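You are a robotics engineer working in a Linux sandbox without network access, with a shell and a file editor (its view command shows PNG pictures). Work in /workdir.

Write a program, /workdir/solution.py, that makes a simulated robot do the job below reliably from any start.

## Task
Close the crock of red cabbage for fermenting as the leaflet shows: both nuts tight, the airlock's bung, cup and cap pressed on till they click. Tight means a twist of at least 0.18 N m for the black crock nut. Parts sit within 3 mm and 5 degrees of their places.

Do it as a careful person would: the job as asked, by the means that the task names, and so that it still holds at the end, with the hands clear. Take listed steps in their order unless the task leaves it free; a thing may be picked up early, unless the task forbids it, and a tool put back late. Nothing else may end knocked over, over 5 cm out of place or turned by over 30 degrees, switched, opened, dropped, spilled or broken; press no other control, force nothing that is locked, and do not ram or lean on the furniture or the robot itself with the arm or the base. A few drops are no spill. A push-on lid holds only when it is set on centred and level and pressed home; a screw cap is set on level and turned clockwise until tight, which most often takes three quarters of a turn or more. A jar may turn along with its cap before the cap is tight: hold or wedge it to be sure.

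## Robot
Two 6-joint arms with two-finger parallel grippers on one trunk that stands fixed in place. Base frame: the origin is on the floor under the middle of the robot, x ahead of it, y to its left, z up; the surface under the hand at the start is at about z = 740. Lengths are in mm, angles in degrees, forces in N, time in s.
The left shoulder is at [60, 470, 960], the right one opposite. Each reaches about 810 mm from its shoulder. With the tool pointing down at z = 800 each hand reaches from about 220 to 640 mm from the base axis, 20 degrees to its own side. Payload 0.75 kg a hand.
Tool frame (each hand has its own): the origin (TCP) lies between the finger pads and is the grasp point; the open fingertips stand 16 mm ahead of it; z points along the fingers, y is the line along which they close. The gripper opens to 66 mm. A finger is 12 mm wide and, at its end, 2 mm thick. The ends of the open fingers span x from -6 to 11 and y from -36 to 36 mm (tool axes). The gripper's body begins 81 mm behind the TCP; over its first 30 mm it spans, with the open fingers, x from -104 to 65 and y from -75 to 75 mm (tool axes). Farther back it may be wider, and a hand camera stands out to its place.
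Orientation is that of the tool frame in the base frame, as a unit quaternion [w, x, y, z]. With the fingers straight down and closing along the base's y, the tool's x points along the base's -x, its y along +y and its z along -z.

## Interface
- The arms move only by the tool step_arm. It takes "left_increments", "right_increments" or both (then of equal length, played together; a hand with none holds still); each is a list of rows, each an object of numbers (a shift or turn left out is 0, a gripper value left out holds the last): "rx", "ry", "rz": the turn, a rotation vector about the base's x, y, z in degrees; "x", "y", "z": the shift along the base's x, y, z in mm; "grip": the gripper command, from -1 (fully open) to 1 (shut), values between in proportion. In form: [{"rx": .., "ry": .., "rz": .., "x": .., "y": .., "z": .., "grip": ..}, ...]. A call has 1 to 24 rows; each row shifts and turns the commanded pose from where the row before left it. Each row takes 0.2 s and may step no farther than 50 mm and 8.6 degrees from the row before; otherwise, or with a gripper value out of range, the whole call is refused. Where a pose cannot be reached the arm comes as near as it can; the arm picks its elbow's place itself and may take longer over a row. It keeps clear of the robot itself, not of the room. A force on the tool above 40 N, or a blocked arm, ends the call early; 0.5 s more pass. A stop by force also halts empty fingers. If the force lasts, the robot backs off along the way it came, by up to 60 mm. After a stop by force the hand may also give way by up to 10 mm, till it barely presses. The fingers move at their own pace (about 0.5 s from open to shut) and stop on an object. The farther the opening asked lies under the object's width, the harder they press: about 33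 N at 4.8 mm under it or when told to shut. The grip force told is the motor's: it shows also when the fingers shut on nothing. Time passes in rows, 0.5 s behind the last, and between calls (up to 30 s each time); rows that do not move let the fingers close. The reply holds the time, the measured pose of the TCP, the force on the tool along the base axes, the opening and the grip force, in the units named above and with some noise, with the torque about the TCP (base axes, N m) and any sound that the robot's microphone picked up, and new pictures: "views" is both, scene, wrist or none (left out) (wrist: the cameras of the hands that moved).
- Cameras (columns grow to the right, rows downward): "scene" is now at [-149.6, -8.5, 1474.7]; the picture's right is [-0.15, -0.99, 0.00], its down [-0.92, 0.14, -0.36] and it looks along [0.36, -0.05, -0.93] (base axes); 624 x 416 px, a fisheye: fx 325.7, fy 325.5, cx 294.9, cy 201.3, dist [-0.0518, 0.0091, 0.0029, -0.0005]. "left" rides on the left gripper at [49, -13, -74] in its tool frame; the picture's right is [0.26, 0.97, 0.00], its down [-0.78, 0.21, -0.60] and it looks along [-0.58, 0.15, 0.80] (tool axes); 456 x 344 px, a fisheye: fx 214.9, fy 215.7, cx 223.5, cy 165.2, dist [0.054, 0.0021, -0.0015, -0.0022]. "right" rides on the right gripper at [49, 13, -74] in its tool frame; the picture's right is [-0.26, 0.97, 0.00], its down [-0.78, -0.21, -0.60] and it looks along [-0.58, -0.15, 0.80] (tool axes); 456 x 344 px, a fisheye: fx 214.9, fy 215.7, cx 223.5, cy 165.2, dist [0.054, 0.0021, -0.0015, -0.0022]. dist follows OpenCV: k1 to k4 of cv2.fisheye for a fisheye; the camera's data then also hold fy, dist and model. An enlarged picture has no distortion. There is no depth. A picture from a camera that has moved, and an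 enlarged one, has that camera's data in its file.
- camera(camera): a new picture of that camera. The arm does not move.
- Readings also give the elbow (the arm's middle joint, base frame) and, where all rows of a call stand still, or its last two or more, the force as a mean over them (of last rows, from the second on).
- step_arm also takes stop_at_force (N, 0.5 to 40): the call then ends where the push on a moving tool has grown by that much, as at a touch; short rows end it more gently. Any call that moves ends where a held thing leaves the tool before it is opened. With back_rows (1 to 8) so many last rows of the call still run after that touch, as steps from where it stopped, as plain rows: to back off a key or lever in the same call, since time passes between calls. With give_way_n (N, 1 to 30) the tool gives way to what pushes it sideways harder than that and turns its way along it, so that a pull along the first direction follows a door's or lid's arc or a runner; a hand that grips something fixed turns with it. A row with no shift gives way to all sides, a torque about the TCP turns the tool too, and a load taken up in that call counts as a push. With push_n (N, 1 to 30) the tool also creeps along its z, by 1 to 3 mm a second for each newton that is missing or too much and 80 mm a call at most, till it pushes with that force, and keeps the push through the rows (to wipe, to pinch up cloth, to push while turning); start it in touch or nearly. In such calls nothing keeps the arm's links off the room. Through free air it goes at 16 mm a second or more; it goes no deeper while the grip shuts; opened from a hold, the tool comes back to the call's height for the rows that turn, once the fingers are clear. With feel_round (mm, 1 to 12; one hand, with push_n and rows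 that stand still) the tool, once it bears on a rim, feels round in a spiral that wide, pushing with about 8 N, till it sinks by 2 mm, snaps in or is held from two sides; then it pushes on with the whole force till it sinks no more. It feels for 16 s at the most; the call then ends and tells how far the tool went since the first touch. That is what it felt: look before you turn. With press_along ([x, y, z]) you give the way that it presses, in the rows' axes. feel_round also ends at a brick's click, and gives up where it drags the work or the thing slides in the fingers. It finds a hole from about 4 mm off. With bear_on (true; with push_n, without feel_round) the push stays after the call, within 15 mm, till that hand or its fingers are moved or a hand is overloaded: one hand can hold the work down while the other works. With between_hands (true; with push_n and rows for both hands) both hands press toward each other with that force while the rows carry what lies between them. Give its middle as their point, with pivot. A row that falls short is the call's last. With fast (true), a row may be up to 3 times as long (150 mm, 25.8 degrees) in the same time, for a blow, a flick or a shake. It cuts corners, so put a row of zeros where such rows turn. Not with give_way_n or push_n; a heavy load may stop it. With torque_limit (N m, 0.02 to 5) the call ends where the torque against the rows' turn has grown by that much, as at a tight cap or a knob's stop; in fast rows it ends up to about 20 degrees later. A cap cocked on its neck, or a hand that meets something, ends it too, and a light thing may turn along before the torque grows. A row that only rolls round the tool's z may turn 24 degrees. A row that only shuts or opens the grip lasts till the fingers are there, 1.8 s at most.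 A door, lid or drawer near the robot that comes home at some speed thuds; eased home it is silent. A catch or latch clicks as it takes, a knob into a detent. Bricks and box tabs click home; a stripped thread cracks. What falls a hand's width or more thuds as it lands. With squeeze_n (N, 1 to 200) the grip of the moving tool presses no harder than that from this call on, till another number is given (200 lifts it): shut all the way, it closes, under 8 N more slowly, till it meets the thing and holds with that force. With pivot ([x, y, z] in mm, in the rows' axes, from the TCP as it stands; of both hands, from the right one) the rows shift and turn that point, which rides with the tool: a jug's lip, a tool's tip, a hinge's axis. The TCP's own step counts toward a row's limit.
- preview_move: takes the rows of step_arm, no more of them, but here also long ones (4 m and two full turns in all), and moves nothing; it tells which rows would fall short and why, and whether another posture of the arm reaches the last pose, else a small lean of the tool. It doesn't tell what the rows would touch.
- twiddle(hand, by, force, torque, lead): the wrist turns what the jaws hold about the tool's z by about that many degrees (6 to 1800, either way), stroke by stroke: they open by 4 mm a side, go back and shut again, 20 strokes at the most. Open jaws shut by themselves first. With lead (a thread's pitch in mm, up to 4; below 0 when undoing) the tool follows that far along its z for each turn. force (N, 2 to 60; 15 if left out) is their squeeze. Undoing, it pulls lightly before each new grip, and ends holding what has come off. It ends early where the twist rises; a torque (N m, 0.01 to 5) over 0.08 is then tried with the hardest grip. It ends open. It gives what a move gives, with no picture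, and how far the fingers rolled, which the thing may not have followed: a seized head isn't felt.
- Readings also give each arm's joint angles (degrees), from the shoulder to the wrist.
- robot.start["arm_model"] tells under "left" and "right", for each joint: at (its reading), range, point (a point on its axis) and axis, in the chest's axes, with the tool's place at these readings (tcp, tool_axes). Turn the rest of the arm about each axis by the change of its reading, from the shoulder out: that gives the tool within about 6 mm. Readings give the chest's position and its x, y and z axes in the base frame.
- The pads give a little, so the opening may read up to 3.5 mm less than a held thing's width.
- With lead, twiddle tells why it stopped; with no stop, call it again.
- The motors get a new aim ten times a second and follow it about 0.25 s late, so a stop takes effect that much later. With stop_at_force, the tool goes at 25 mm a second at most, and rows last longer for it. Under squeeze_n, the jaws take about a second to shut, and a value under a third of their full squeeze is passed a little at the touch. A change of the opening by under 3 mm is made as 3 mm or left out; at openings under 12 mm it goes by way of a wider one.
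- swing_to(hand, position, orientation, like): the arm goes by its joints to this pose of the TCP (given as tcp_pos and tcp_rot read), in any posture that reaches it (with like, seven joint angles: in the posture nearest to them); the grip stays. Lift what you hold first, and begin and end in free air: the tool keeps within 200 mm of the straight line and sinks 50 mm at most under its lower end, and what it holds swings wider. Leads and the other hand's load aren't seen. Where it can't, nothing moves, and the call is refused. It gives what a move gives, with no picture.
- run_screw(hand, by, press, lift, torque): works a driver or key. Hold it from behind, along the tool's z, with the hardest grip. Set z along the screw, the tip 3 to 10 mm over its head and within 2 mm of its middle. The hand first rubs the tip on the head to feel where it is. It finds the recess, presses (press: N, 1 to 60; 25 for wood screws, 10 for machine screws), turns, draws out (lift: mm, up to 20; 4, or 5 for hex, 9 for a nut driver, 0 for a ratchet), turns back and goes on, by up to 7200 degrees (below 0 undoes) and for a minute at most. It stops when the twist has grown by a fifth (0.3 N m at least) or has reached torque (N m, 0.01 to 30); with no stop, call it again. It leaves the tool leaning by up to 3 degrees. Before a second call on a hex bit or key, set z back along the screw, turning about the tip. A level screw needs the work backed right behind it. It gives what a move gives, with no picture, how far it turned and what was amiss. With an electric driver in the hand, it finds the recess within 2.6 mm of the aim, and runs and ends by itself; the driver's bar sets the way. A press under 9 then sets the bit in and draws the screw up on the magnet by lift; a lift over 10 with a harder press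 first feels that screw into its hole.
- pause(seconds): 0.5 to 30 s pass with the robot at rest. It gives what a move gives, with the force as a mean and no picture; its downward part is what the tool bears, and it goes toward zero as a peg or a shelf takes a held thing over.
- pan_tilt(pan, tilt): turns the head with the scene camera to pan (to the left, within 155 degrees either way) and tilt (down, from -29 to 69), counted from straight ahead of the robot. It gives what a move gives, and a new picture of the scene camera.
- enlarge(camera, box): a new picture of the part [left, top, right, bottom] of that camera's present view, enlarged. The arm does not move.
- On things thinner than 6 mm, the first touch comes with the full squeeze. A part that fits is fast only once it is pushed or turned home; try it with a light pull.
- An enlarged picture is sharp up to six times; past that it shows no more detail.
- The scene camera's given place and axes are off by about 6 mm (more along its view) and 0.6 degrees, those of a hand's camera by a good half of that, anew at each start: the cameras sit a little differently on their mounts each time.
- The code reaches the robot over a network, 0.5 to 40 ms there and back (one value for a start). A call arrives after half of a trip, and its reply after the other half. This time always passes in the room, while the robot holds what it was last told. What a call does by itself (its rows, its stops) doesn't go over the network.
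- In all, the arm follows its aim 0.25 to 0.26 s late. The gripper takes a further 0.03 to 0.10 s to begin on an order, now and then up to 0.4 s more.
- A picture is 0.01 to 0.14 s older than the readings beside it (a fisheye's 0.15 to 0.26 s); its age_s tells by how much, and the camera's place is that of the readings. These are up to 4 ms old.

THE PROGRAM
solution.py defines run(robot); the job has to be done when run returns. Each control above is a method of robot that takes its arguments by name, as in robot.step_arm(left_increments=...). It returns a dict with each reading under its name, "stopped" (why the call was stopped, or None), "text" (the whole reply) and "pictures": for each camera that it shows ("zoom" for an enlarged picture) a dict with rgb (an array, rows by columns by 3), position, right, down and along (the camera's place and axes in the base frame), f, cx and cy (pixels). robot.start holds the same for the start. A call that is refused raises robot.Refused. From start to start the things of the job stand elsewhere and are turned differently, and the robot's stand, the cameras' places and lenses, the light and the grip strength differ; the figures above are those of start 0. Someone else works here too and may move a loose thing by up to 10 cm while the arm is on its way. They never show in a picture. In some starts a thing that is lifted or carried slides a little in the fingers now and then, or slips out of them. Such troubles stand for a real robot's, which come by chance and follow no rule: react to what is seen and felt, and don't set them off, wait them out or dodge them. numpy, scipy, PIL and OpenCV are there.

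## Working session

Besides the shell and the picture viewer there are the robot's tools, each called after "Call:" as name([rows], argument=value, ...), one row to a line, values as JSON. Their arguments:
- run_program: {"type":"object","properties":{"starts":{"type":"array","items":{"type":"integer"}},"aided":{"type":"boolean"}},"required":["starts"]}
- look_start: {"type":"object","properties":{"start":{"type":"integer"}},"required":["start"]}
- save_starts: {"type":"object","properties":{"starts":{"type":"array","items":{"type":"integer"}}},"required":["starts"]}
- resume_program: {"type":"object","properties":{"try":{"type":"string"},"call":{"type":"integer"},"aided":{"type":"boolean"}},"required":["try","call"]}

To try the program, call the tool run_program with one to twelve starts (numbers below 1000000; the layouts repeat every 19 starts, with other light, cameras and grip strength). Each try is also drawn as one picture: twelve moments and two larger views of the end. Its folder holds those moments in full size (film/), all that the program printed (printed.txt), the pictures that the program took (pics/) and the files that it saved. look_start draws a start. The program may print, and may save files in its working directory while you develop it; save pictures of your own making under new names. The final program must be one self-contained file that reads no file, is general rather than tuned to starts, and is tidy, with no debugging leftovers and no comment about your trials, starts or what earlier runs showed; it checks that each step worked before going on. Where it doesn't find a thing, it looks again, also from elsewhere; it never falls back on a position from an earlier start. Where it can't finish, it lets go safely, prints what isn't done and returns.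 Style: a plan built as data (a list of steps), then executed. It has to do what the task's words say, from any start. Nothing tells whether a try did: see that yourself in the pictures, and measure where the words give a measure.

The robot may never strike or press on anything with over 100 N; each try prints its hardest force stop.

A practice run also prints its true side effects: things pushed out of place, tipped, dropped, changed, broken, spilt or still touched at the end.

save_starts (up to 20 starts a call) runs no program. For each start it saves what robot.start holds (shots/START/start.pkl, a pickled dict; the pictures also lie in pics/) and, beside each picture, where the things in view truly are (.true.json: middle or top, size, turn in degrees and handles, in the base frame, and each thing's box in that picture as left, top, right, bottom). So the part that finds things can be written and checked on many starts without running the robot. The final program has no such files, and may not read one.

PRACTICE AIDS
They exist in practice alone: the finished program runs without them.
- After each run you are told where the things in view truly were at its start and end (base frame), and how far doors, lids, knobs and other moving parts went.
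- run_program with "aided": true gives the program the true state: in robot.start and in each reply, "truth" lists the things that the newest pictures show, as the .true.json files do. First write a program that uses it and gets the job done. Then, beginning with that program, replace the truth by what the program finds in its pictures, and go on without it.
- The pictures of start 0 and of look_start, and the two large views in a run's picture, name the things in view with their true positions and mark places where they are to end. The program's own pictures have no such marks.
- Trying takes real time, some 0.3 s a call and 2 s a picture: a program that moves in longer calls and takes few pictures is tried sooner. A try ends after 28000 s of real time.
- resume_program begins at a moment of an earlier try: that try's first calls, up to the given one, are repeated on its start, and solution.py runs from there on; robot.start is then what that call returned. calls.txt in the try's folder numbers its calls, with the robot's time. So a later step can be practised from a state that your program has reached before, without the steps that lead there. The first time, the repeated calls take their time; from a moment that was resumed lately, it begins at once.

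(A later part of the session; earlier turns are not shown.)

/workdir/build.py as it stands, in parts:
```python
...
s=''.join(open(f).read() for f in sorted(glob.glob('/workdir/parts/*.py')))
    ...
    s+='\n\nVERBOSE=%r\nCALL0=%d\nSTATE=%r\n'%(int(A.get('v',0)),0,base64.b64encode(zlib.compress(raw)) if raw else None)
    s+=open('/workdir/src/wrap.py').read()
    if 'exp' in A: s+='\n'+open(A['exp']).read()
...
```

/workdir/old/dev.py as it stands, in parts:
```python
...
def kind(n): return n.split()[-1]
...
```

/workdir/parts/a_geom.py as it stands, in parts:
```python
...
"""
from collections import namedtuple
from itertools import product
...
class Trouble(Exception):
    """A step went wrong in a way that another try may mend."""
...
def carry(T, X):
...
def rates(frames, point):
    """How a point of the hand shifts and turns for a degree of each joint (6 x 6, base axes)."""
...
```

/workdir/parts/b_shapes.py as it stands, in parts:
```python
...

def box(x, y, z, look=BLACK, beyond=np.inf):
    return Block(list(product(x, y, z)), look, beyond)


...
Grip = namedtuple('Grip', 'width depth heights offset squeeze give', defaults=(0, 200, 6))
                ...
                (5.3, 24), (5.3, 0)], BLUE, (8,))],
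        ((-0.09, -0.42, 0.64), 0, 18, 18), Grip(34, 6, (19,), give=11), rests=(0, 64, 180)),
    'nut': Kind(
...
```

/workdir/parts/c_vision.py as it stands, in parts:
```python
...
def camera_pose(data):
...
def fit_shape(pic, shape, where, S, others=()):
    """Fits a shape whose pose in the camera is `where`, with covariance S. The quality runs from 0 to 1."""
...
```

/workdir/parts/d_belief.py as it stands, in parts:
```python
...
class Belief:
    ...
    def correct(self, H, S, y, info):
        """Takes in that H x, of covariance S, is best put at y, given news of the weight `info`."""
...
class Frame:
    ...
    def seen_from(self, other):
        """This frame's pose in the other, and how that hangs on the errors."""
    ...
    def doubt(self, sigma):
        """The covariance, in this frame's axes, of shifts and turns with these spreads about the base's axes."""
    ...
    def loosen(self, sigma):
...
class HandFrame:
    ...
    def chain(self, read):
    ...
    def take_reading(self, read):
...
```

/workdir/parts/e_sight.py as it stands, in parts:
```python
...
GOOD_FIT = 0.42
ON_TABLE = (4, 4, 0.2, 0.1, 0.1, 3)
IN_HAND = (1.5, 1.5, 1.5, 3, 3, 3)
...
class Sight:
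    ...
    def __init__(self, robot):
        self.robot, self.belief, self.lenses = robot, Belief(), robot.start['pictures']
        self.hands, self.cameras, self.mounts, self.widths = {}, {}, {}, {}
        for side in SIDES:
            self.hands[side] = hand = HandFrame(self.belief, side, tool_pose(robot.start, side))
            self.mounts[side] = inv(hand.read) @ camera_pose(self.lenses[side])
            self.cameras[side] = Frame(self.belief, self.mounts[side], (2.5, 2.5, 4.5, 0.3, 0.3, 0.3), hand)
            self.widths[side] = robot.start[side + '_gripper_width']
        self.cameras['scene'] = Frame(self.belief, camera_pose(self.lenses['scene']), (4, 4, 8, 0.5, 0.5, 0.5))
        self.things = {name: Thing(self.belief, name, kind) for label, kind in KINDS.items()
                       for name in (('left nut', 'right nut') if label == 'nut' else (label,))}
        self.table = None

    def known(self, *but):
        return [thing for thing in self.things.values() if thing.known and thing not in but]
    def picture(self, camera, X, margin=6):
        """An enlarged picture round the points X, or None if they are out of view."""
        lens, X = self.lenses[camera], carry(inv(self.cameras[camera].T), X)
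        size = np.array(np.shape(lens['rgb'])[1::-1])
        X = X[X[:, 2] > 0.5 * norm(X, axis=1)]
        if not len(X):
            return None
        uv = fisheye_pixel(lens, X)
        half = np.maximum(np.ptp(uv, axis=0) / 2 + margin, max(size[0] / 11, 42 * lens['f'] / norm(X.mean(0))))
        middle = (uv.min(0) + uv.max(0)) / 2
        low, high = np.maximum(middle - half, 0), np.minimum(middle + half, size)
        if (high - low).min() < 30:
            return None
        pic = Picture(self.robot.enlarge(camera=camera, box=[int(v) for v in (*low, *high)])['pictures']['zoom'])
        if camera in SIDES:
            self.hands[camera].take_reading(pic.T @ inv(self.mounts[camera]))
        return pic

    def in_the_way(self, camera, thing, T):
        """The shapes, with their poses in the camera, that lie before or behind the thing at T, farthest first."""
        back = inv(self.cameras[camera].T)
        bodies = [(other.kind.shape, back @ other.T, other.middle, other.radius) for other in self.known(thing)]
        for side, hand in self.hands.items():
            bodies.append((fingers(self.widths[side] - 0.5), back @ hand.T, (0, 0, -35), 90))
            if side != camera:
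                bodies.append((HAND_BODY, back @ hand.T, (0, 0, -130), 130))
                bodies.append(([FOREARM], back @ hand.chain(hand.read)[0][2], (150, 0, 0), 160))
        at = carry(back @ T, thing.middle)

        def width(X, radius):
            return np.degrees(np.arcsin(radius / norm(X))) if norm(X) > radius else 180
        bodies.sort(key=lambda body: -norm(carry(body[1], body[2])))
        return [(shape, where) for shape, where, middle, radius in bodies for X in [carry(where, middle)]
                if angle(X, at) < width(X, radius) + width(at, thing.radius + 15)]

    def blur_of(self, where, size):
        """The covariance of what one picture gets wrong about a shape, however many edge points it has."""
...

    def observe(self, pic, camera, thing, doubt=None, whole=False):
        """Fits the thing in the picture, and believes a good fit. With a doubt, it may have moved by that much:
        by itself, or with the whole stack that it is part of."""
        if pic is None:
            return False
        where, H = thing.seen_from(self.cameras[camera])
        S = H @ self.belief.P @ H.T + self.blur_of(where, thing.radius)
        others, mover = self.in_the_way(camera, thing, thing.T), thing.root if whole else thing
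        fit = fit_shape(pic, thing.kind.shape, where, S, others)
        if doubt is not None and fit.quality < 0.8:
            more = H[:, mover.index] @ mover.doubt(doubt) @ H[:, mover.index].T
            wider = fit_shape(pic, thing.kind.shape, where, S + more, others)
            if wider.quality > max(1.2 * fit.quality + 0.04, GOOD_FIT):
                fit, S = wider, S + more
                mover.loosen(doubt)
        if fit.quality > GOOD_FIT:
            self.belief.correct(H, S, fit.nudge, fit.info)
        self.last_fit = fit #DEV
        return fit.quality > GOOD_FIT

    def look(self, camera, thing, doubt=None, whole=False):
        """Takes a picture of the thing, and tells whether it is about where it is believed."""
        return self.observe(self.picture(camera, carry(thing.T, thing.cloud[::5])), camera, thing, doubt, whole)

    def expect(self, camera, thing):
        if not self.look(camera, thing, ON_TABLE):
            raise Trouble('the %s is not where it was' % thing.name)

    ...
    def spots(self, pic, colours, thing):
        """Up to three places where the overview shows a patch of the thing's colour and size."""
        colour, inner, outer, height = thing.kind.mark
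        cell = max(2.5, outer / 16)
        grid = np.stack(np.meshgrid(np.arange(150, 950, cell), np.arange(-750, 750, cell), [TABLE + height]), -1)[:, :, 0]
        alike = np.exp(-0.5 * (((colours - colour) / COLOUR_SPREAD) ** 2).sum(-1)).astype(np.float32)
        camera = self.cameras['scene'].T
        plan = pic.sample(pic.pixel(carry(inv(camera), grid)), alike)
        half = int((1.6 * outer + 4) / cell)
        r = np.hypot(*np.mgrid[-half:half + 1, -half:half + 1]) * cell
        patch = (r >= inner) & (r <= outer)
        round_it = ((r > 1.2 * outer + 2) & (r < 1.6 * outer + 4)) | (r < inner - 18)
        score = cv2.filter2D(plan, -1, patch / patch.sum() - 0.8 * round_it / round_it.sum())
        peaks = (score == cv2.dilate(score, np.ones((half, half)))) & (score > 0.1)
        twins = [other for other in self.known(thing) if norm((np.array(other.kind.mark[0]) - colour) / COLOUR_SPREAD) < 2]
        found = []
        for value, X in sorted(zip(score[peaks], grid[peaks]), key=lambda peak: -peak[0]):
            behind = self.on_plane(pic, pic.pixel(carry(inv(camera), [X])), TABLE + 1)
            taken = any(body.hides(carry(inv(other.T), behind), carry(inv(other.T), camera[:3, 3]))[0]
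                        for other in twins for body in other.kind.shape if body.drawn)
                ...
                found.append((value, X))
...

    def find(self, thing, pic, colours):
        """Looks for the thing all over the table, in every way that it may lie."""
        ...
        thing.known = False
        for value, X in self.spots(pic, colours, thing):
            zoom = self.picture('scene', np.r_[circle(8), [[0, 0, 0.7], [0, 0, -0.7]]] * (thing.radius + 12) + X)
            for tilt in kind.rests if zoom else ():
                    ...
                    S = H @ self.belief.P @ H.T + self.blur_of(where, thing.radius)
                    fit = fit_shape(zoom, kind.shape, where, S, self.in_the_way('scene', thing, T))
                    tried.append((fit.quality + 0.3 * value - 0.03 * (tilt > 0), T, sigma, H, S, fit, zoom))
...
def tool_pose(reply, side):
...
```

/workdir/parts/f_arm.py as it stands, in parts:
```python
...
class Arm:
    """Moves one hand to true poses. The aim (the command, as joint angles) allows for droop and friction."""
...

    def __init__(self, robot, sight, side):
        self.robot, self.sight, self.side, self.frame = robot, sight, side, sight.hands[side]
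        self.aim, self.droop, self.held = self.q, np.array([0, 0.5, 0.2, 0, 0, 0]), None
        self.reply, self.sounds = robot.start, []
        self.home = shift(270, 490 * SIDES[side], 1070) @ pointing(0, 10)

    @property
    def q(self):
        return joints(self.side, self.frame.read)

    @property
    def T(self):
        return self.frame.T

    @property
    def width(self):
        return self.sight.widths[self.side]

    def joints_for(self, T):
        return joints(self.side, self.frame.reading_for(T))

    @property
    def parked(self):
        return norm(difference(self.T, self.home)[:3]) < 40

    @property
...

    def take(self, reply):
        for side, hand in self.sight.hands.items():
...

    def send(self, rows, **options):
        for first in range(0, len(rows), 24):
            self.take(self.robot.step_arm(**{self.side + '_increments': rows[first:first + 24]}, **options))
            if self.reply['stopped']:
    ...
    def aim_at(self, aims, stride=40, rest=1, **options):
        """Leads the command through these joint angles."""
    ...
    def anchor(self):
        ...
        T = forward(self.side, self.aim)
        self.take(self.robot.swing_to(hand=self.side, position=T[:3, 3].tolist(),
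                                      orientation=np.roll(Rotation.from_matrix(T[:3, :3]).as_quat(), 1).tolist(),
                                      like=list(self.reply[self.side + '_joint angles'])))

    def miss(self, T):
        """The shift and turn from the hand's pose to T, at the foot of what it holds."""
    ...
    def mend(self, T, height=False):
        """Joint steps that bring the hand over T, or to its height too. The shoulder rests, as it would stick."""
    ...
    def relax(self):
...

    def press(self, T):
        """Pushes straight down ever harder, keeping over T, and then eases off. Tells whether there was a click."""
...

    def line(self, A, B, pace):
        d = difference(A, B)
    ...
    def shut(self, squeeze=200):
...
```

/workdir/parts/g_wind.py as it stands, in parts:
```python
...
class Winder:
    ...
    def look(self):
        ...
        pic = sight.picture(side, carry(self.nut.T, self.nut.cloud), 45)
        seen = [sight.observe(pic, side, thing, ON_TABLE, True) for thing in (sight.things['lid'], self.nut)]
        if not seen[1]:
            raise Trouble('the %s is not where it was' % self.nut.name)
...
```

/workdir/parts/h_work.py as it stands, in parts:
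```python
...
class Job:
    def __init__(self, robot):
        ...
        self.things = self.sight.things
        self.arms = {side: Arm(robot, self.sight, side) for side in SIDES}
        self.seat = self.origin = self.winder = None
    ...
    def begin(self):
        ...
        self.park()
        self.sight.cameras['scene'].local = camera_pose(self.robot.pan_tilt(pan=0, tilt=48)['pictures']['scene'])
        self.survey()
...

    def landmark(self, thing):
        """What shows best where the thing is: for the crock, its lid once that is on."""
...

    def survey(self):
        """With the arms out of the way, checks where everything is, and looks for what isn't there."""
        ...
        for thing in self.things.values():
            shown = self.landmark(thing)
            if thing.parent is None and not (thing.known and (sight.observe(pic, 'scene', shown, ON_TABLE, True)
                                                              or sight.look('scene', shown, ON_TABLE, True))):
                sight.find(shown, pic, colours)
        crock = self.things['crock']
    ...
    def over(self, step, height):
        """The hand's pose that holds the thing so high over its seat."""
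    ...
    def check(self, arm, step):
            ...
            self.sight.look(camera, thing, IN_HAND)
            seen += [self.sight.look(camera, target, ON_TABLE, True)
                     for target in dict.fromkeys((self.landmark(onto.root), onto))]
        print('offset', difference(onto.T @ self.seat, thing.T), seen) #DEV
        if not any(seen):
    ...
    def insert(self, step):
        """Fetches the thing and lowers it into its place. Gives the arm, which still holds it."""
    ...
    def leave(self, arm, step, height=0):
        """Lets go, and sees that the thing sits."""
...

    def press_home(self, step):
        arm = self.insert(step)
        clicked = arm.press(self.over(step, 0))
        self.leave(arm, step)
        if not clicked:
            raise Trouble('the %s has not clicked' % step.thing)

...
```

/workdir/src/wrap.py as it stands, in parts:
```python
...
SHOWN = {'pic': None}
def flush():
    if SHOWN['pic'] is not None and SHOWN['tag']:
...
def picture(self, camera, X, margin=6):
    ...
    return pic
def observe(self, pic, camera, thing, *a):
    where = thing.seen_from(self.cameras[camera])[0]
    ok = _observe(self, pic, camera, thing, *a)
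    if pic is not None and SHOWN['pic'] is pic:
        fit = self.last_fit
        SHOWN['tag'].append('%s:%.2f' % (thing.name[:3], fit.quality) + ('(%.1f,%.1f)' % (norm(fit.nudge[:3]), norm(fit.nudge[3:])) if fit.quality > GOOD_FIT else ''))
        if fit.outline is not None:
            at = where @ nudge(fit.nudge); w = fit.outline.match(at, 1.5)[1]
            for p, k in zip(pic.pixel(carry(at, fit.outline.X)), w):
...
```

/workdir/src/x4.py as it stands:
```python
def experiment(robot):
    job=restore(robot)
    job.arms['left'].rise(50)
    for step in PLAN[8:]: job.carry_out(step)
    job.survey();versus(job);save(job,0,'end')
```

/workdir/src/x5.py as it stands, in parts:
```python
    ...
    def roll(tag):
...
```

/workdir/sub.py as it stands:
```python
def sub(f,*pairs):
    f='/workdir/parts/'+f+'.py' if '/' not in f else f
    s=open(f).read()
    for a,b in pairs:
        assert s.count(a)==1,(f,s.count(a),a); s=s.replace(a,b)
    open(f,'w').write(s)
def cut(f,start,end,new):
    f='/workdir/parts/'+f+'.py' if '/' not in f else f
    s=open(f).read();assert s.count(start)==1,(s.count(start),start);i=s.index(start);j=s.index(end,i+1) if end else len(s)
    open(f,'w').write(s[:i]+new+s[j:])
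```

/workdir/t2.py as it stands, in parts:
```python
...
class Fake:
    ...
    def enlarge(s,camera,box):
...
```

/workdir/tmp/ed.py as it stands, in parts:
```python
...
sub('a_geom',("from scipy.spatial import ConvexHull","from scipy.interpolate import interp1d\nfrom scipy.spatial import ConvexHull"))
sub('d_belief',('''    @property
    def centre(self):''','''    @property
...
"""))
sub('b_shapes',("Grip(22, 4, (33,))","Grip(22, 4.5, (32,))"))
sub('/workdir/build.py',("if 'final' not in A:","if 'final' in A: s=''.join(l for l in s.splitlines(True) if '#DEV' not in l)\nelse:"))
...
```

View /workdir/tmp/m.jpg

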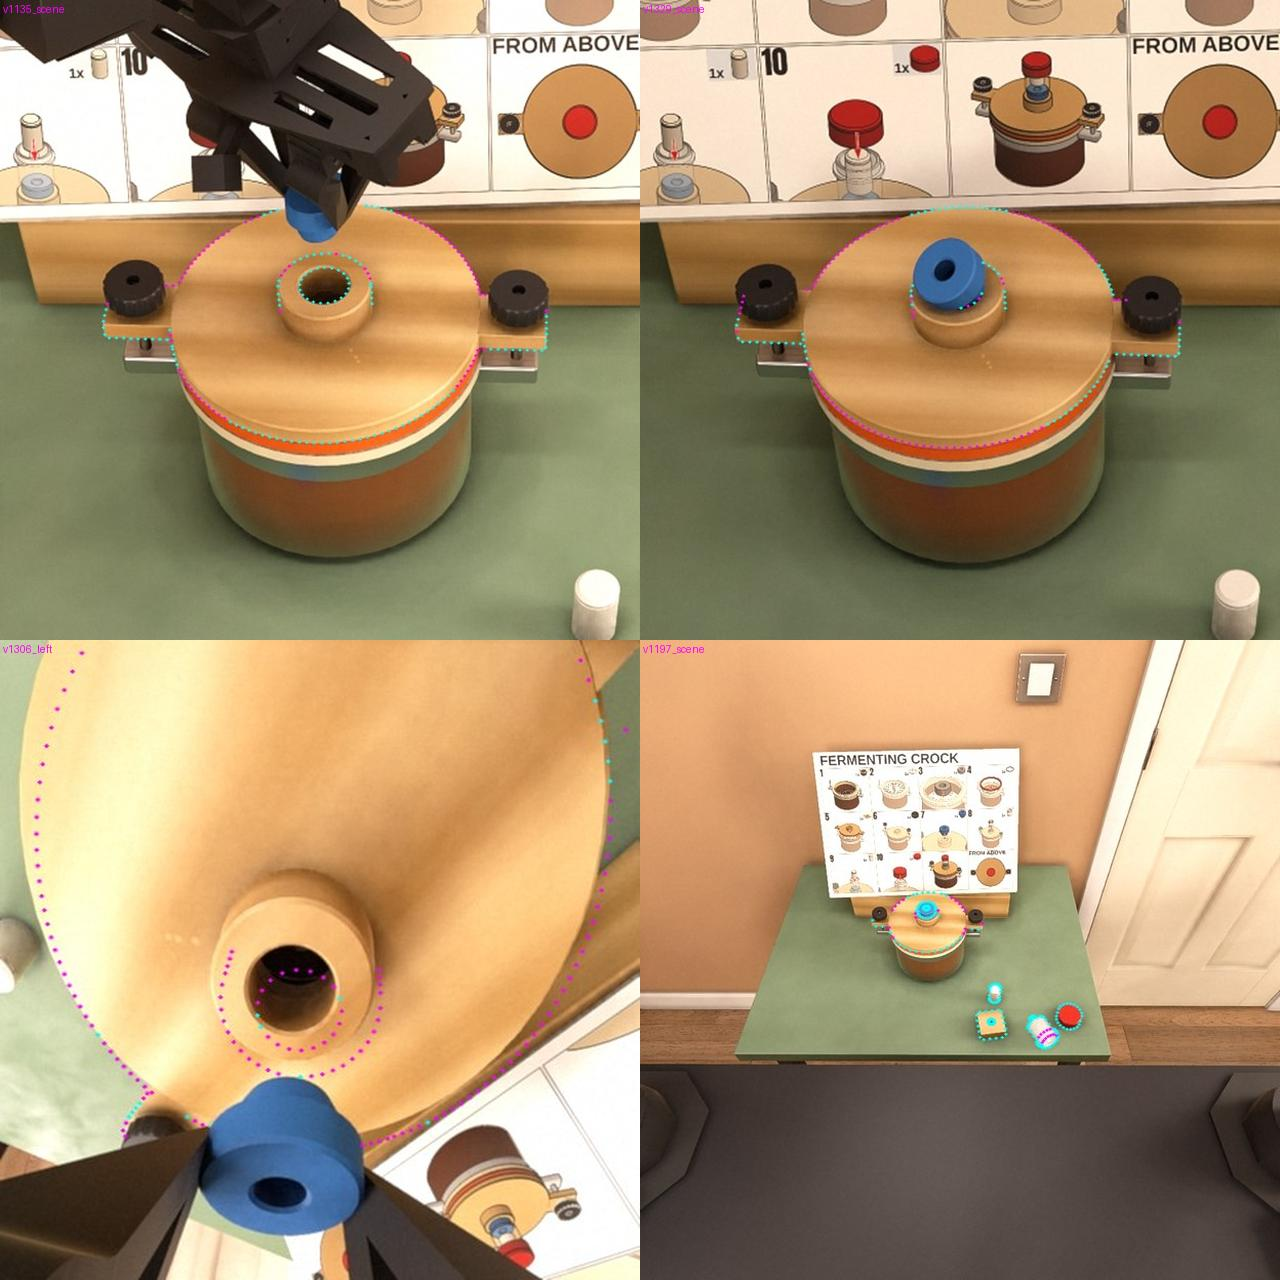

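```bash
cd /workdir && cp -r parts old/parts_ctx6a && cat > tmp/e.py <<'E'
from sub import *
sub('b_shapes',("Grip(34, 6, (19,), give=11)","Grip(34, 4, (21.5,), squeeze=12, give=11)"),
("""def box(x, y, z""","""class Placed:
    \"\"\"A body at the pose T.\"\"\"

    def __init__(self, body, T):
        self.body, self.T, self.back, self.look, self.drawn = body, T, inv(T), body.look, body.drawn

    def edges(self, eye, step):
        for X, tangents, normals, look in self.body.edges(carry(self.back, eye), step):
            yield carry(self.T, X), tangents @ self.back[:3, :3], normals @ self.back[:3, :3], look

    def hides(self, X, eye):
        return self.body.hides(carry(self.back, X), carry(self.back, eye))


def box(x, y, z"""))
sub('d_belief',("""    @property
    def centre(self):""","""    @property
    def stack(self):
        \"\"\"The thing and all that lies on it, from the bottom up.\"\"\"
        riders = [frame for frame in self.belief.frames if isinstance(frame, Thing) and frame.parent is self]
        return sorted([self] + [thing for rider in riders for thing in rider.stack], key=lambda thing: thing.T[2, 3])

    def shape(self, whole):
        \"\"\"Its bodies, and for the whole stack those of the things on it.\"\"\"
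        return self.kind.shape + [Placed(body, inv(self.T) @ thing.T) for thing in self.stack
                                  if whole and thing is not self for body in thing.kind.shape]

    @property
    def mark(self):
        \"\"\"The mark of the topmost thing of its stack that covers it.\"\"\"
        top = [thing for thing in self.stack if thing.kind.mark[2] >= self.kind.mark[2]][-1]
        return (*top.kind.mark[:3], top.kind.mark[3] + top.T[2, 3] - self.T[2, 3])

    @property
    def centre(self):"""))
sub('e_sight',("""        self.table = None

""","""        self.table, self.sounds = None, []

    def ask(self, control, **arguments):
        \"\"\"Calls the robot, and takes in the sounds and readings of its reply.\"\"\"
        try:
            reply = getattr(self.robot, control)(**arguments)
        except self.robot.Refused as refusal:
            raise Trouble('%s is refused: %s' % (control, refusal))
        self.sounds += re.findall('[a-z]+', str(reply.get('heard', '')))
        for side, hand in self.hands.items():
            if side + '_tcp_pos' in reply:
                hand.take_reading(tool_pose(reply, side))
                self.widths[side] = reply[side + '_gripper_width']
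        return reply

"""),
("self.robot.enlarge(camera=camera, box=","self.ask('enlarge', camera=camera, box="),
('''    def in_the_way(self, camera, thing, T):
        """The shapes, with their poses in the camera, that lie before or behind the thing at T, farthest first."""''','''    def in_the_way(self, camera, thing, whole):
        """The shapes, with their poses in the camera, that lie before or behind the thing, farthest first."""'''),
("""other.radius) for other in self.known(thing)]""","""other.radius)
                  for other in self.known(*thing.stack if whole else [thing])]"""),
("at = carry(back @ T, thing.middle)","at = carry(back, thing.centre)"),
("self.in_the_way('scene', thing, T))","self.in_the_way('scene', thing, True))"),
("fit_shape(zoom, kind.shape,","fit_shape(zoom, thing.shape(True),"),
("colour, inner, outer, height = thing.kind.mark","colour, inner, outer, height = thing.mark"),
("twins = [other for other in self.known(thing) if","twins = [other for other in self.known(*thing.stack) if"),
("* (thing.radius + 12) + X)","* (thing.radius + 12) + X)"),
)
cut('e_sight','    def observe(','    def expect(','''    def observe(self, pic, camera, thing, doubt=None, whole=False):
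        """Fits the thing, or its whole stack, in the picture, and believes a good fit. It may have moved by `doubt`."""
        if pic is None:
            return False
        where, H = thing.seen_from(self.cameras[camera])
        S = H @ self.belief.P @ H.T + self.blur_of(where, thing.radius)
        shape, others = thing.shape(whole), self.in_the_way(camera, thing, whole)
        fit = fit_shape(pic, shape, where, S, others)
        if doubt is not None and fit.quality < 0.8:
            wider = fit_shape(pic, shape, where, S + thing.doubt(doubt), others)
            self.last_args = (pic, shape, where, S, thing.doubt(doubt), others, wider.quality) #DEV
            if wider.quality > max(1.2 * fit.quality + 0.04, GOOD_FIT):
                fit, S = wider, S + thing.doubt(doubt)
                thing.loosen(doubt)
        if fit.quality > GOOD_FIT:
            self.belief.correct(H, S, fit.nudge, fit.info)
        self.last_fit = fit #DEV
        return fit.quality > GOOD_FIT

    def look(self, camera, thing, doubt=None, whole=False):
        """Takes a picture of the thing, and tells whether it is about where it is believed."""
        return self.observe(self.picture(camera, carry(thing.T, thing.cloud[::5])), camera, thing, doubt, whole)

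''')
sub('a_geom',("from collections import","import re\nfrom collections import"))
sub('f_arm',("def __init__(self, robot, sight, side):\n        self.robot, self.sight, self.side, self.frame = robot, sight, side, sight.hands[side]","def __init__(self, sight, side):\n        self.sight, self.side, self.frame, self.reply = sight, side, sight.hands[side], sight.robot.start\n        self.robot = sight.robot #DEV"),
("        self.reply, self.sounds = robot.start, []\n",""),
("self.take(self.robot.step_arm(**{self.side + '_increments': rows[first:first + 24]}, **options))","self.reply = self.sight.ask('step_arm', **{self.side + '_increments': rows[first:first + 24]}, **options)"),
("""        self.take(self.robot.swing_to(hand=self.side, position=T[:3, 3].tolist(),
                                      orientation=np.roll(Rotation.from_matrix(T[:3, :3]).as_quat(), 1).tolist(),
                                      like=list(self.reply[self.side + '_joint angles'])))""",
"""        self.sight.ask('swing_to', hand=self.side, position=T[:3, 3].tolist(),
                       orientation=np.roll(Rotation.from_matrix(T[:3, :3]).as_quat(), 1).tolist(),
                       like=list(self.reply[self.side + '_joint angles']))"""))
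cut('f_arm','    def take(','    def send(','')
cut('f_arm','    def press(','    def line(','''    def press(self, T, done):
        """Pushes straight down ever harder, keeping over T, until it is done or the push is firm. Then it eases off."""
        pushes = [0, 0]
        while len(pushes) < 30 and np.mean(pushes[-2:]) < 33 and not done():
            J = rates(self.frame.chain(self.frame.read)[0], self.held.T[:3, 3])
            try:
                self.aim_at([self.aim - 2.5 * self.SOFTNESS * np.degrees(J[2]) / 1000 + 0.3 * self.mend(T)], rest=0)
            except Trouble:
                break
            pushes.append(self.push)
            print('  press', self.robot.n, -self.miss(T), self.reply[self.side + '_force'], self.width) #DEV
        self.relax()

''')
sub('g_wind',("seen = [sight.observe(pic, side, thing, ON_TABLE, True) for thing in (sight.things['lid'], self.nut)]\n        if not seen[1]:",
 "sight.observe(pic, side, self.nut.root, ON_TABLE, True)\n        if not sight.observe(pic, side, self.nut, IN_HAND):"))
sub('h_work',("Arm(robot, self.sight, side)","Arm(self.sight, side)"),
("camera_pose(self.robot.pan_tilt(pan=0, tilt=48)['pictures']['scene'])","camera_pose(self.sight.ask('pan_tilt', pan=0, tilt=48)['pictures']['scene'])"),
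("""            shown = self.landmark(thing)
            if thing.parent is None and not (thing.known and (sight.observe(pic, 'scene', shown, ON_TABLE, True)
                                                              or sight.look('scene', shown, ON_TABLE, True))):
                sight.find(shown, pic, colours)""","""            if thing.parent is None and not (thing.known and (sight.observe(pic, 'scene', thing, ON_TABLE, True)
                                                              or sight.look('scene', thing, ON_TABLE, True))):
                sight.find(thing, pic, colours)"""),
("""            seen += [self.sight.look(camera, target, ON_TABLE, True)
                     for target in dict.fromkeys((self.landmark(onto.root), onto))]
""","""            seen.append(self.sight.look(camera, onto.root, ON_TABLE, True))
            if onto is not onto.root:
                seen.append(self.sight.look(camera, onto, IN_HAND))
"""),
("""        arm = self.insert(step)
        clicked = arm.press(self.over(step, 0))
        self.leave(arm, step)
        if not clicked:
""","""        self.sight.sounds.clear()
        arm = self.insert(step)
        arm.shut()
        arm.press(self.over(step, 0), self.clicked)
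        self.leave(arm, step)
        if not self.clicked():
"""),
("""    def press_home(""","""    def clicked(self):
        return [sound for sound in self.sight.sounds if sound in ('snap', 'click', 'pop')][-1:] in (['snap'], ['click'])

    def press_home("""))
cut('h_work','    def landmark(','    def survey(','')
sub('/workdir/src/wrap.py',("""    if pic is not None and SHOWN['pic'] is pic:
        fit = self.last_fit
""","""    if pic is not None and SHOWN['pic'] is pic:
        fit = self.last_fit
        if a and a[0] is not None and 0.1 < fit.quality < GOOD_FIT and hasattr(self, 'last_args'):
            np.savez_compressed('fail_%04d_%s.npz' % (SHOWN['n'], thing.name[:4]), x=np.frombuffer(dumps_fit(self.last_args), np.uint8))
"""),("def flush():","""def plain(o):
    if isinstance(o, (Lathe, Block, Placed, Picture)): return {'__c': type(o).__name__, **{k: plain(v.astype(np.uint8) if k == 'rgb' else {} if k == 'slopes' else v) for k, v in o.__dict__.items()}}
    return type(o)(map(plain, o)) if type(o) in (list, tuple) else o
def unplain(o):
    if isinstance(o, dict) and '__c' in o:
        x = object.__new__(globals()[o['__c']]); x.__dict__.update({k: v.astype(np.float32) if k == 'rgb' else unplain(v) for k, v in o.items()}); return x
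    return type(o)(map(unplain, o)) if type(o) in (list, tuple) else o
def dumps_fit(args): return pickle.dumps(plain(args))
def flush():"""))
E
./py tmp/e.py; python3 build.py exp=src/x4.py state=runs/029_start3/state_1086_carry_out.pkl v=1
```

```text
1773 lines
```

Call:
resume_program(try="029_start3", call=1086, aided=true)

```text
start 3: the program ran to its end; ended at 1605 s after 303 calls; force stops 0; side effects: none; picture: runs/031_start3/film.png
truly, at the start (base frame, mm): red cabbage crock middle [475.0, 70.0, 806.0], turned -90.0 degrees; cabbage press middle [298.0, 314.0, 761.0], turned -91.0 degrees; crock weight middle [321.0, 197.0, 752.0], turned -70.0 degrees; crock gasket middle [502.0, 302.0, 744.0], turned 51.0 degrees; crock lid middle [513.0, -156.0, 754.0], turned 2.0 degrees; airlock float middle [362.0, -68.0, 759.0], turned 119.0 degrees; black crock nut middle [286.0, 86.0, 749.0], turned -68.0 degrees; black crock nut middle [357.0, 27.0, 749.0], turned -15.0 degrees; airlock bung middle [345.0, 99.0, 752.0], turned -121.0 degrees; airlock cup middle [282.0, -151.0, 760.0], turned 141.0 degrees; airlock cap middle [316.0, -211.0, 750.0], turned -20.0 degrees; airlock holder middle [297.0, -58.0, 750.0], turned -82.0 degrees; fermenting crock leaflet middle [677.0, 80.0, 943.0], turned -90.0 degrees
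truly, at the end (base frame, mm): red cabbage crock middle [471.0, 66.0, 806.0], turned -92.0 degrees; crock gasket middle [471.0, 66.0, 844.0], turned -8.0 degrees; crock lid middle [472.0, 67.0, 863.0], turned 88.0 degrees; airlock float middle [470.0, 68.0, 920.0], turned 115.0 degrees; black crock nut middle [468.0, -29.0, 868.0], turned 136.0 degrees; black crock nut middle [474.0, 161.0, 868.0], turned -70.0 degrees; airlock bung middle [472.0, 67.0, 877.0], turned -52.0 degrees; airlock cup middle [472.0, 67.0, 904.0], turned 6.0 degrees; airlock cap middle [316.0, -211.0, 750.0], turned -20.0 degrees
truly, parts that move: light switch rocker turns from -7 (shut) to 7 (open) degrees: 7 at the start, 7 to 7 on the way, 7 at the end
]
>> 1360 leave left float
   v1363 left flo:0.33
laid float [ -0.95   0.65  37.76  -2.48  -1.88 -19.84] [np.False_, np.False_]
   v1365 left flo:0.37
   vs truth: float [5, 2, 10] t3/0 @[470.0, 68.0, 920.0] [901.0, 939.0]; cup [5, 2, 0] t0/0 @[472.0, 67.0, 904.0] [873.0, 935.0]
Trouble: the float does not sit in its place
>> 1365 recover 
>> 1368 survey 
   v1372 scene cro:0.60(0.4,0.0) cap:0.85(1.5,0.0) flo:0.00
   v1373 scene flo:0.40
   vs truth: crock [6, 3, 1] t0/0; gasket [7, 2, 3] t1/0; lid [4, 2, 1] t0/0; float UNKNOWN; nut [5, 2, 1] t0/0; nut [6, 3, -1] t1/0; bung [5, 2, 1] t1/0; cup [5, 2, 0] t0/0; cap [6, 0, 1] t0/0
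Trouble: the float is not found
>> 1374 recover 
>> 1376 survey 
   v1377 scene cro:0.59(0.1,0.0) cap:0.85(1.5,0.0)
   vs truth: crock [6, 3, 1] t0/0; gasket [7, 2, 3] t1/0; lid [4, 2, 1] t0/0; float UNKNOWN; nut [5, 2, 1] t0/0; nut [6, 3, -1] t1/0; bung [5, 2, 1] t1/0; cup [5, 2, 0] t0/0; cap [6, 0, 1] t0/0
Trouble: the float is not found
>> 1378 recover 
>> 1380 survey 
   v1381 scene cro:0.59(0.0,0.0) cap:0.85(1.5,0.0) hol:0.77(0.7,0.0)
   vs truth: crock [6, 3, 1] t0/0; gasket [7, 2, 3] t1/0; lid [4, 2, 1] t0/0; float UNKNOWN; nut [5, 2, 1] t0/0; nut [6, 3, -1] t1/0; bung [5, 2, 1] t1/0; cup [5, 2, 0] t0/0; cap [6, 0, 1] t0/0
Trouble: the float is not found
>> 1381 recover 
>> 1383 survey 
   v1384 scene cro:0.59(0.0,0.0) cap:0.85(1.5,0.0)
   vs truth: crock [6, 3, 1] t0/0; gasket [7, 2, 3] t1/0; lid [4, 2, 1] t0/0; float UNKNOWN; nut [5, 2, 1] t0/0; nut [6, 3, -1] t1/0; bung [5, 2, 1] t1/0; cup [5, 2, 0] t0/0; cap [6, 0, 1] t0/0
Trouble: the float is not found
>> 1385 recover 
>> 1387 survey 
   v1388 scene cro:0.59(0.0,0.0) cap:0.85(1.5,0.0)
   vs truth: crock [6, 3, 1] t0/0; gasket [7, 2, 3] t1/0; lid [4, 2, 1] t0/0; float UNKNOWN; nut [5, 2, 1] t0/0; nut [6, 3, -1] t1/0; bung [5, 2, 1] t1/0; cup [5, 2, 0] t0/0; cap [6, 0, 1] t0/0
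Trouble: the float is not found
Traceback (most recent call last):
  File "solution.py", line 1765, in run
    try: (experiment if 'experiment' in globals() else _run)(spy)
         ~~~~~~~~~~~~~~~~~~~~~~~~~~~~~~~~~~~~~~~~~~~~~~~~~~~^^^^^
  File "solution.py", line 1772, in experiment
    for step in PLAN[8:]: job.carry_out(step)
                          ~~~~~~~~~~~~~^^^^^^
  File "solution.py", line 1726, in new
    try: return old(self, *a, **k)
                ~~~^^^^^^^^^^^^^^^
  File "solution.py", line 1612, in carry_out
    raise Trouble('too many tries')
<run_path>.Trouble: too many tries
```

```bash
cd /workdir && cut -c1-180 runs/031_start3/printed.txt | sed -n 14,175p
```

```text
   vs truth: crock [5, 3, 1] t0/0; gasket [7, 3, 3] t1/0; lid [4, 2, 0] t0/0; float [6, 1, 0] t0/0; nut [4, 2, 0] t0/0; nut [6, 3, -1] t1/0; bung [4, 3, 0] t0/0; cup [6, 1, -1] t80
>> 1107 pick left bung
   v1112 left bun:0.92(0.7,0.4)
   v1115 left bun:0.92(0.6,0.2)
gripped bung 30.8 9.6
   v1121 left bun:0.88(0.6,0.4)
   v1125 left bun:0.38
   vs truth: bung [4, 4, 0] t1/1 @[284.0, 144.0, 798.0] [786.0, 810.0]
>> 1128 check left bung
   v1129 left bun:0.36
   v1130 left cro:0.70(0.9,0.2)
   v1131 left lid:0.74(0.4,0.2)
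   v1132 scene bun:0.54(4.1,0.3)
   v1133 scene cro:0.45(3.9,0.1)
offset [ 0.83  0.89 51.77  0.32  0.65  0.18] [np.True_, np.True_, np.True_, np.True_]
   v1134 scene lid:0.48(3.2,0.1)
   vs truth: lid [5, 2, 1] t0/0 @[472.0, 67.0, 863.0] [849.0, 877.0]; bung [5, 2, 1] t1/1 @[473.0, 68.0, 927.0] [915.0, 939.0]
>> 1135 check left bung
   v1136 left bun:0.58(1.8,0.6)
   v1137 left cro:0.70(0.3,0.1)
   v1138 left lid:0.74(0.2,0.1)
   v1139 scene bun:0.72(0.6,0.0)
   v1140 scene cro:0.48(4.1,0.1)
offset [-1.15  0.87 27.78  0.06 -0.07  0.47] [np.True_, np.True_, np.True_, np.True_]
   v1141 scene lid:0.51(3.9,0.1)
   vs truth: lid [5, 2, 1] t0/0 @[472.0, 67.0, 863.0] [849.0, 877.0]; bung [5, 2, 0] t0/1 @[470.0, 68.0, 904.0] [891.0, 916.0]
>> 1145 check left bung
   v1146 left bun:0.74(0.3,0.0)
   v1147 left cro:0.64(0.4,0.1)
   v1148 left lid:0.67(0.1,0.1)
   v1149 scene bun:0.71(0.7,0.1)
   v1150 scene cro:0.49(4.0,0.1)
offset [-0.86 -0.38 20.46 -0.18 -0.47 -0.19] [np.True_, np.True_, np.True_, np.True_]
   v1151 scene lid:0.52(3.6,0.1)
   vs truth: lid [5, 2, 1] t0/0 @[472.0, 67.0, 863.0] [849.0, 877.0]; bung [6, 3, 1] t1/0 @[470.0, 66.0, 896.0] [884.0, 908.0]
>> 1161 check left bung
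   v1162 left bun:0.87(0.5,0.2)
   v1163 left cro:0.62(0.6,0.2)
   v1164 left lid:0.66(0.2,0.1)
   v1165 scene bun:0.67(2.1,0.0)
   v1166 scene cro:0.50(4.1,0.1)
offset [ 0.39 -0.02  7.07 -0.68 -0.8  -0.14] [np.True_, np.True_, np.True_, np.True_]
   v1167 scene lid:0.55(4.3,0.1)
   vs truth: lid [5, 2, 1] t0/0 @[472.0, 67.0, 863.0] [849.0, 877.0]; bung [5, 2, 1] t1/0 @[472.0, 67.0, 883.0] [871.0, 895.0]
  press 1169 [ 0.89 -0.42  6.83 -0.66 -0.8  -0.14] [0.2, -0.8, 3.4] 32.0
  press 1170 [ 0.83 -0.27  6.85 -0.74 -0.66 -0.05] [-6.0, 6.3, 0.3] 32.0
  press 1171 [ 0.77 -0.21  6.72 -0.6  -0.58 -0.05] [-5.0, 5.9, 3.3] 32.0
  press 1172 [ 0.88 -0.21  6.31 -0.6  -0.58 -0.05] [-3.9, 2.5, 6.8] 32.0
  press 1173 [ 0.78 -0.1   6.01 -0.6  -0.58 -0.05] [4.4, -3.9, 11.2] 32.0
  press 1174 [ 0.61  0.31  5.5  -0.58 -0.45  0.09] [3.2, -1.5, 13.6] 32.0
  press 1175 [ 0.67  0.36  5.17 -0.5  -0.59  0.11] [-1.3, 2.7, 12.6] 32.0
  press 1176 [ 0.82  0.11  5.   -0.58 -0.46  0.1 ] [2.1, -0.4, 17.3] 32.0
   [1177 step_arm] heard: snap
  press 1177 [ 0.26  0.58  0.51 -0.25 -0.18  0.16] [-0.6, 2.3, 16.0] 32.4
>> 1178 leave left bung
   v1181 left bun:0.91(1.4,0.5)
laid bung [  0.5   -0.88  16.06  -0.91   0.22 -19.96] [np.True_, np.True_]
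   v1183 left bun:0.92(1.1,0.3)
   vs truth: lid [4, 1, 1] t0/0 @[472.0, 67.0, 863.0] [849.0, 877.0]; bung [6, 2, 1] t1/1 @[471.0, 67.0, 877.0] [865.0, 889.0]
>> 1183 carry_out cup
>> 1183 survey 
   v1187 scene cro:0.66(0.5,0.1) cap:0.85(1.4,0.0) flo:0.76(1.3,0.0) cup:0.71(4.0,0.1) hol:0.77(0.7,0.0)
   vs truth: crock [6, 3, 1] t0/0; gasket [7, 2, 3] t1/0; lid [4, 2, 1] t0/0; float [6, 1, 0] t0/0; nut [4, 2, 1] t0/0; nut [6, 3, -1] t1/0; bung [6, 2, 1] t1/1; cup [6, 1, -1] t80
>> 1187 pick right cup
   v1192 right cup:0.50(2.2,1.9)
   v1195 right cup:0.55(0.8,0.9)
gripped cup 36.3 31.7
   v1204 right cup:0.59(0.6,0.8)
   v1207 right cup:0.65(0.9,0.8)
   vs truth: cup [6, 1, 0] t82/85 @[281.0, -154.0, 803.0] [775.0, 832.0]
>> 1212 check right cup
   v1213 right cup:0.36
   v1214 right cro:0.69(3.7,0.5)
   v1215 right bun:0.90(0.6,1.0)
   v1216 scene cup:0.00
   v1217 scene cro:0.61(3.3,0.3)
offset [-1.92  2.05 52.48 -0.87  0.69  0.14] [np.True_, np.True_, np.True_, False]
   v1218 scene bun:0.00
   vs truth: bung [6, 2, 1] t1/1 @[471.0, 67.0, 877.0] [865.0, 889.0]; cup [5, 3, -1] t1/2 @[470.0, 69.0, 958.0] [926.0, 990.0]
>> 1219 check right cup
   v1220 right cup:0.38
   v1221 right cro:0.79(1.9,0.2)
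   v1222 right bun:0.89(0.4,0.5)
   v1223 scene cup:0.00
   v1224 scene cro:0.61(3.0,0.1)
offset [-0.88  2.03 36.66  0.04 -0.21 -0.02] [np.True_, np.True_, np.True_, False]
   v1225 scene bun:0.00
   vs truth: bung [6, 2, 1] t1/1 @[471.0, 67.0, 877.0] [865.0, 889.0]; cup [5, 3, 1] t2/1 @[470.0, 68.0, 941.0] [910.0, 973.0]
>> 1232 check right cup
   v1233 right cup:0.43(0.1,0.1)
   v1234 right cro:0.76(1.2,0.4)
   v1235 right bun:0.89(0.8,0.1)
   v1236 scene cup:0.22
   v1237 scene cro:0.61(2.9,0.0)
offset [-2.14  0.84 20.56 -0.68  0.15 -0.07] [np.True_, np.True_, np.True_, False]
   v1238 scene bun:0.00
   vs truth: bung [6, 2, 1] t1/1 @[471.0, 67.0, 877.0] [865.0, 889.0]; cup [5, 2, 0] t2/2 @[469.0, 68.0, 926.0] [894.0, 958.0]
>> 1254 check right cup
   v1255 right cup:0.45(0.1,0.0)
   v1256 right cro:0.67(1.2,0.5)
   v1257 right bun:0.79(0.5,0.0)
   v1258 scene cup:0.32
   v1259 scene cro:0.55(1.4,0.1)
offset [ 0.64  0.98 -0.5  -0.22 -0.48 -0.66] [np.True_, np.True_, np.True_, False]
   v1260 scene bun:0.00
   vs truth: bung [6, 2, 1] t1/1 @[471.0, 67.0, 877.0] [865.0, 889.0]; cup [5, 2, -1] t2/1 @[471.0, 68.0, 906.0] [874.0, 937.0]
  press 1262 [ 1.51 -0.75 -0.33  0.16 -0.13 -0.69] [3.0, 5.9, 3.7] 36.3
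  press 1263 [ 1.26 -0.95 -0.22 -0.05  0.45 -1.05] [-0.8, -6.3, 6.7] 36.3
  press 1264 [ 1.46 -0.82 -0.31  0.13  0.56 -0.91] [1.5, 2.4, 8.0] 36.3
  press 1265 [ 1.5  -0.87 -0.3  -0.    0.63 -0.72] [3.3, 3.0, 11.6] 36.3
  press 1266 [ 1.39 -1.   -0.29 -0.11  0.76 -0.77] [0.8, -6.2, 14.9] 36.3
   [1267 step_arm] heard: snap
  press 1267 [ 1.53 -1.4  -1.33  0.21  1.12 -1.09] [1.0, -4.4, 18.8] 36.3
>> 1268 leave right cup
   v1271 right cup:0.40
laid cup [ -0.33  -0.58   5.55   0.96   1.7  -51.1 ] [np.False_, np.True_]
   v1273 right cup:0.58(1.7,1.0)
   vs truth: bung [4, 2, 1] t1/0 @[472.0, 67.0, 877.0] [865.0, 889.0]; cup [5, 2, -1] t1/0 @[472.0, 67.0, 904.0] [873.0, 935.0]
>> 1273 carry_out float
>> 1273 survey 
   v1277 scene cro:0.59(0.5,0.3) cap:0.85(1.4,0.0) flo:0.75(1.3,0.0) hol:0.77(0.7,0.0)
   vs truth: crock [6, 2, 1] t0/0; gasket [7, 2, 3] t1/0; lid [4, 1, 1] t0/0; float [6, 0, 0] t0/0; nut [5, 2, 1] t0/0; nut [6, 3, -1] t1/0; bung [4, 2, 1] t1/0; cup [5, 2, -1] t1/
>> 1277 pick left float
   v1282 left flo:0.91(2.3,0.3)
   v1285 left flo:0.78(1.2,0.3)
gripped float 20.7 31.8
   v1293 left flo:0.64(0.3,0.1)
   v1298 left flo:0.64(1.4,0.9)
   vs truth: float [6, 1, 1] t0/1 @[361.0, -66.0, 796.0] [777.0, 816.0]
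>> 1300 check left float
   v1301 left flo:0.50(1.5,1.1)
   v1302 left cro:0.61(2.0,0.4)
   v1303 left cup:0.51(0.7,0.4)
   v1304 scene flo:0.08
   v1305 scene cro:0.47(3.1,0.3)
offset [-0.02  2.03 84.98  0.7   0.55  0.04] [np.True_, np.True_, np.True_, np.True_]
   v1306 scene cup:0.44(0.9,0.1)
   vs truth: float [5, 3, 3] t1/1 @[472.0, 68.0, 992.0] [973.0, 1012.0]; cup [5, 2, -1] t1/0 @[472.0, 67.0, 904.0] [873.0, 935.0]
>> 1307 check left float
   v1308 left flo:0.51(1.0,1.3)
   v1309 left cro:0.60(0.4,0.1)
   v1310 left cup:0.50(0.4,0.3)
   v1311 scene flo:0.09
   v1312 scene cro:0.48(3.3,0.2)
offset [-0.29  4.28 61.53 -0.42 -0.71 -0.07] [np.True_, np.True_, np.True_, np.True_]
   v1313 scene cup:0.52(1.1,0.1)
   vs truth: float [6, 2, 2] t1/0 @[471.0, 71.0, 970.0] [951.0, 989.0]; cup [5, 2, 0] t1/0 @[472.0, 67.0, 904.0] [873.0, 935.0]
>> 1322 check left float
   v1323 left flo:0.51(0.7,0.4)
   v1324 left cro:0.60(1.8,0.1)
   v1325 left cup:0.52(1.2,0.2)
   v1326 scene flo:0.19
   v1327 scene cro:0.49(3.2,0.1)
offset [-1.04  0.76 47.68 -1.54 -1.49 -0.07] [np.True_, np.True_, np.True_, np.True_]
   v1328 scene cup:0.52(1.0,0.1)
   vs truth: float [6, 3, 4] t2/1 @[470.0, 67.0, 955.0] [936.0, 975.0]; cup [5, 2, 0] t0/0 @[472.0, 67.0, 904.0] [873.0, 935.0]
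>> 1354 check left float
   v1355 left flo:0.55(0.8,0.1)
   v1356 left cro:0.65(0.7,0.1)
   v1357 left cup:0.44(0.3,0.6)
   v1358 scene flo:0.00
   v1359 scene cro:0.50(3.2,0.1)
```

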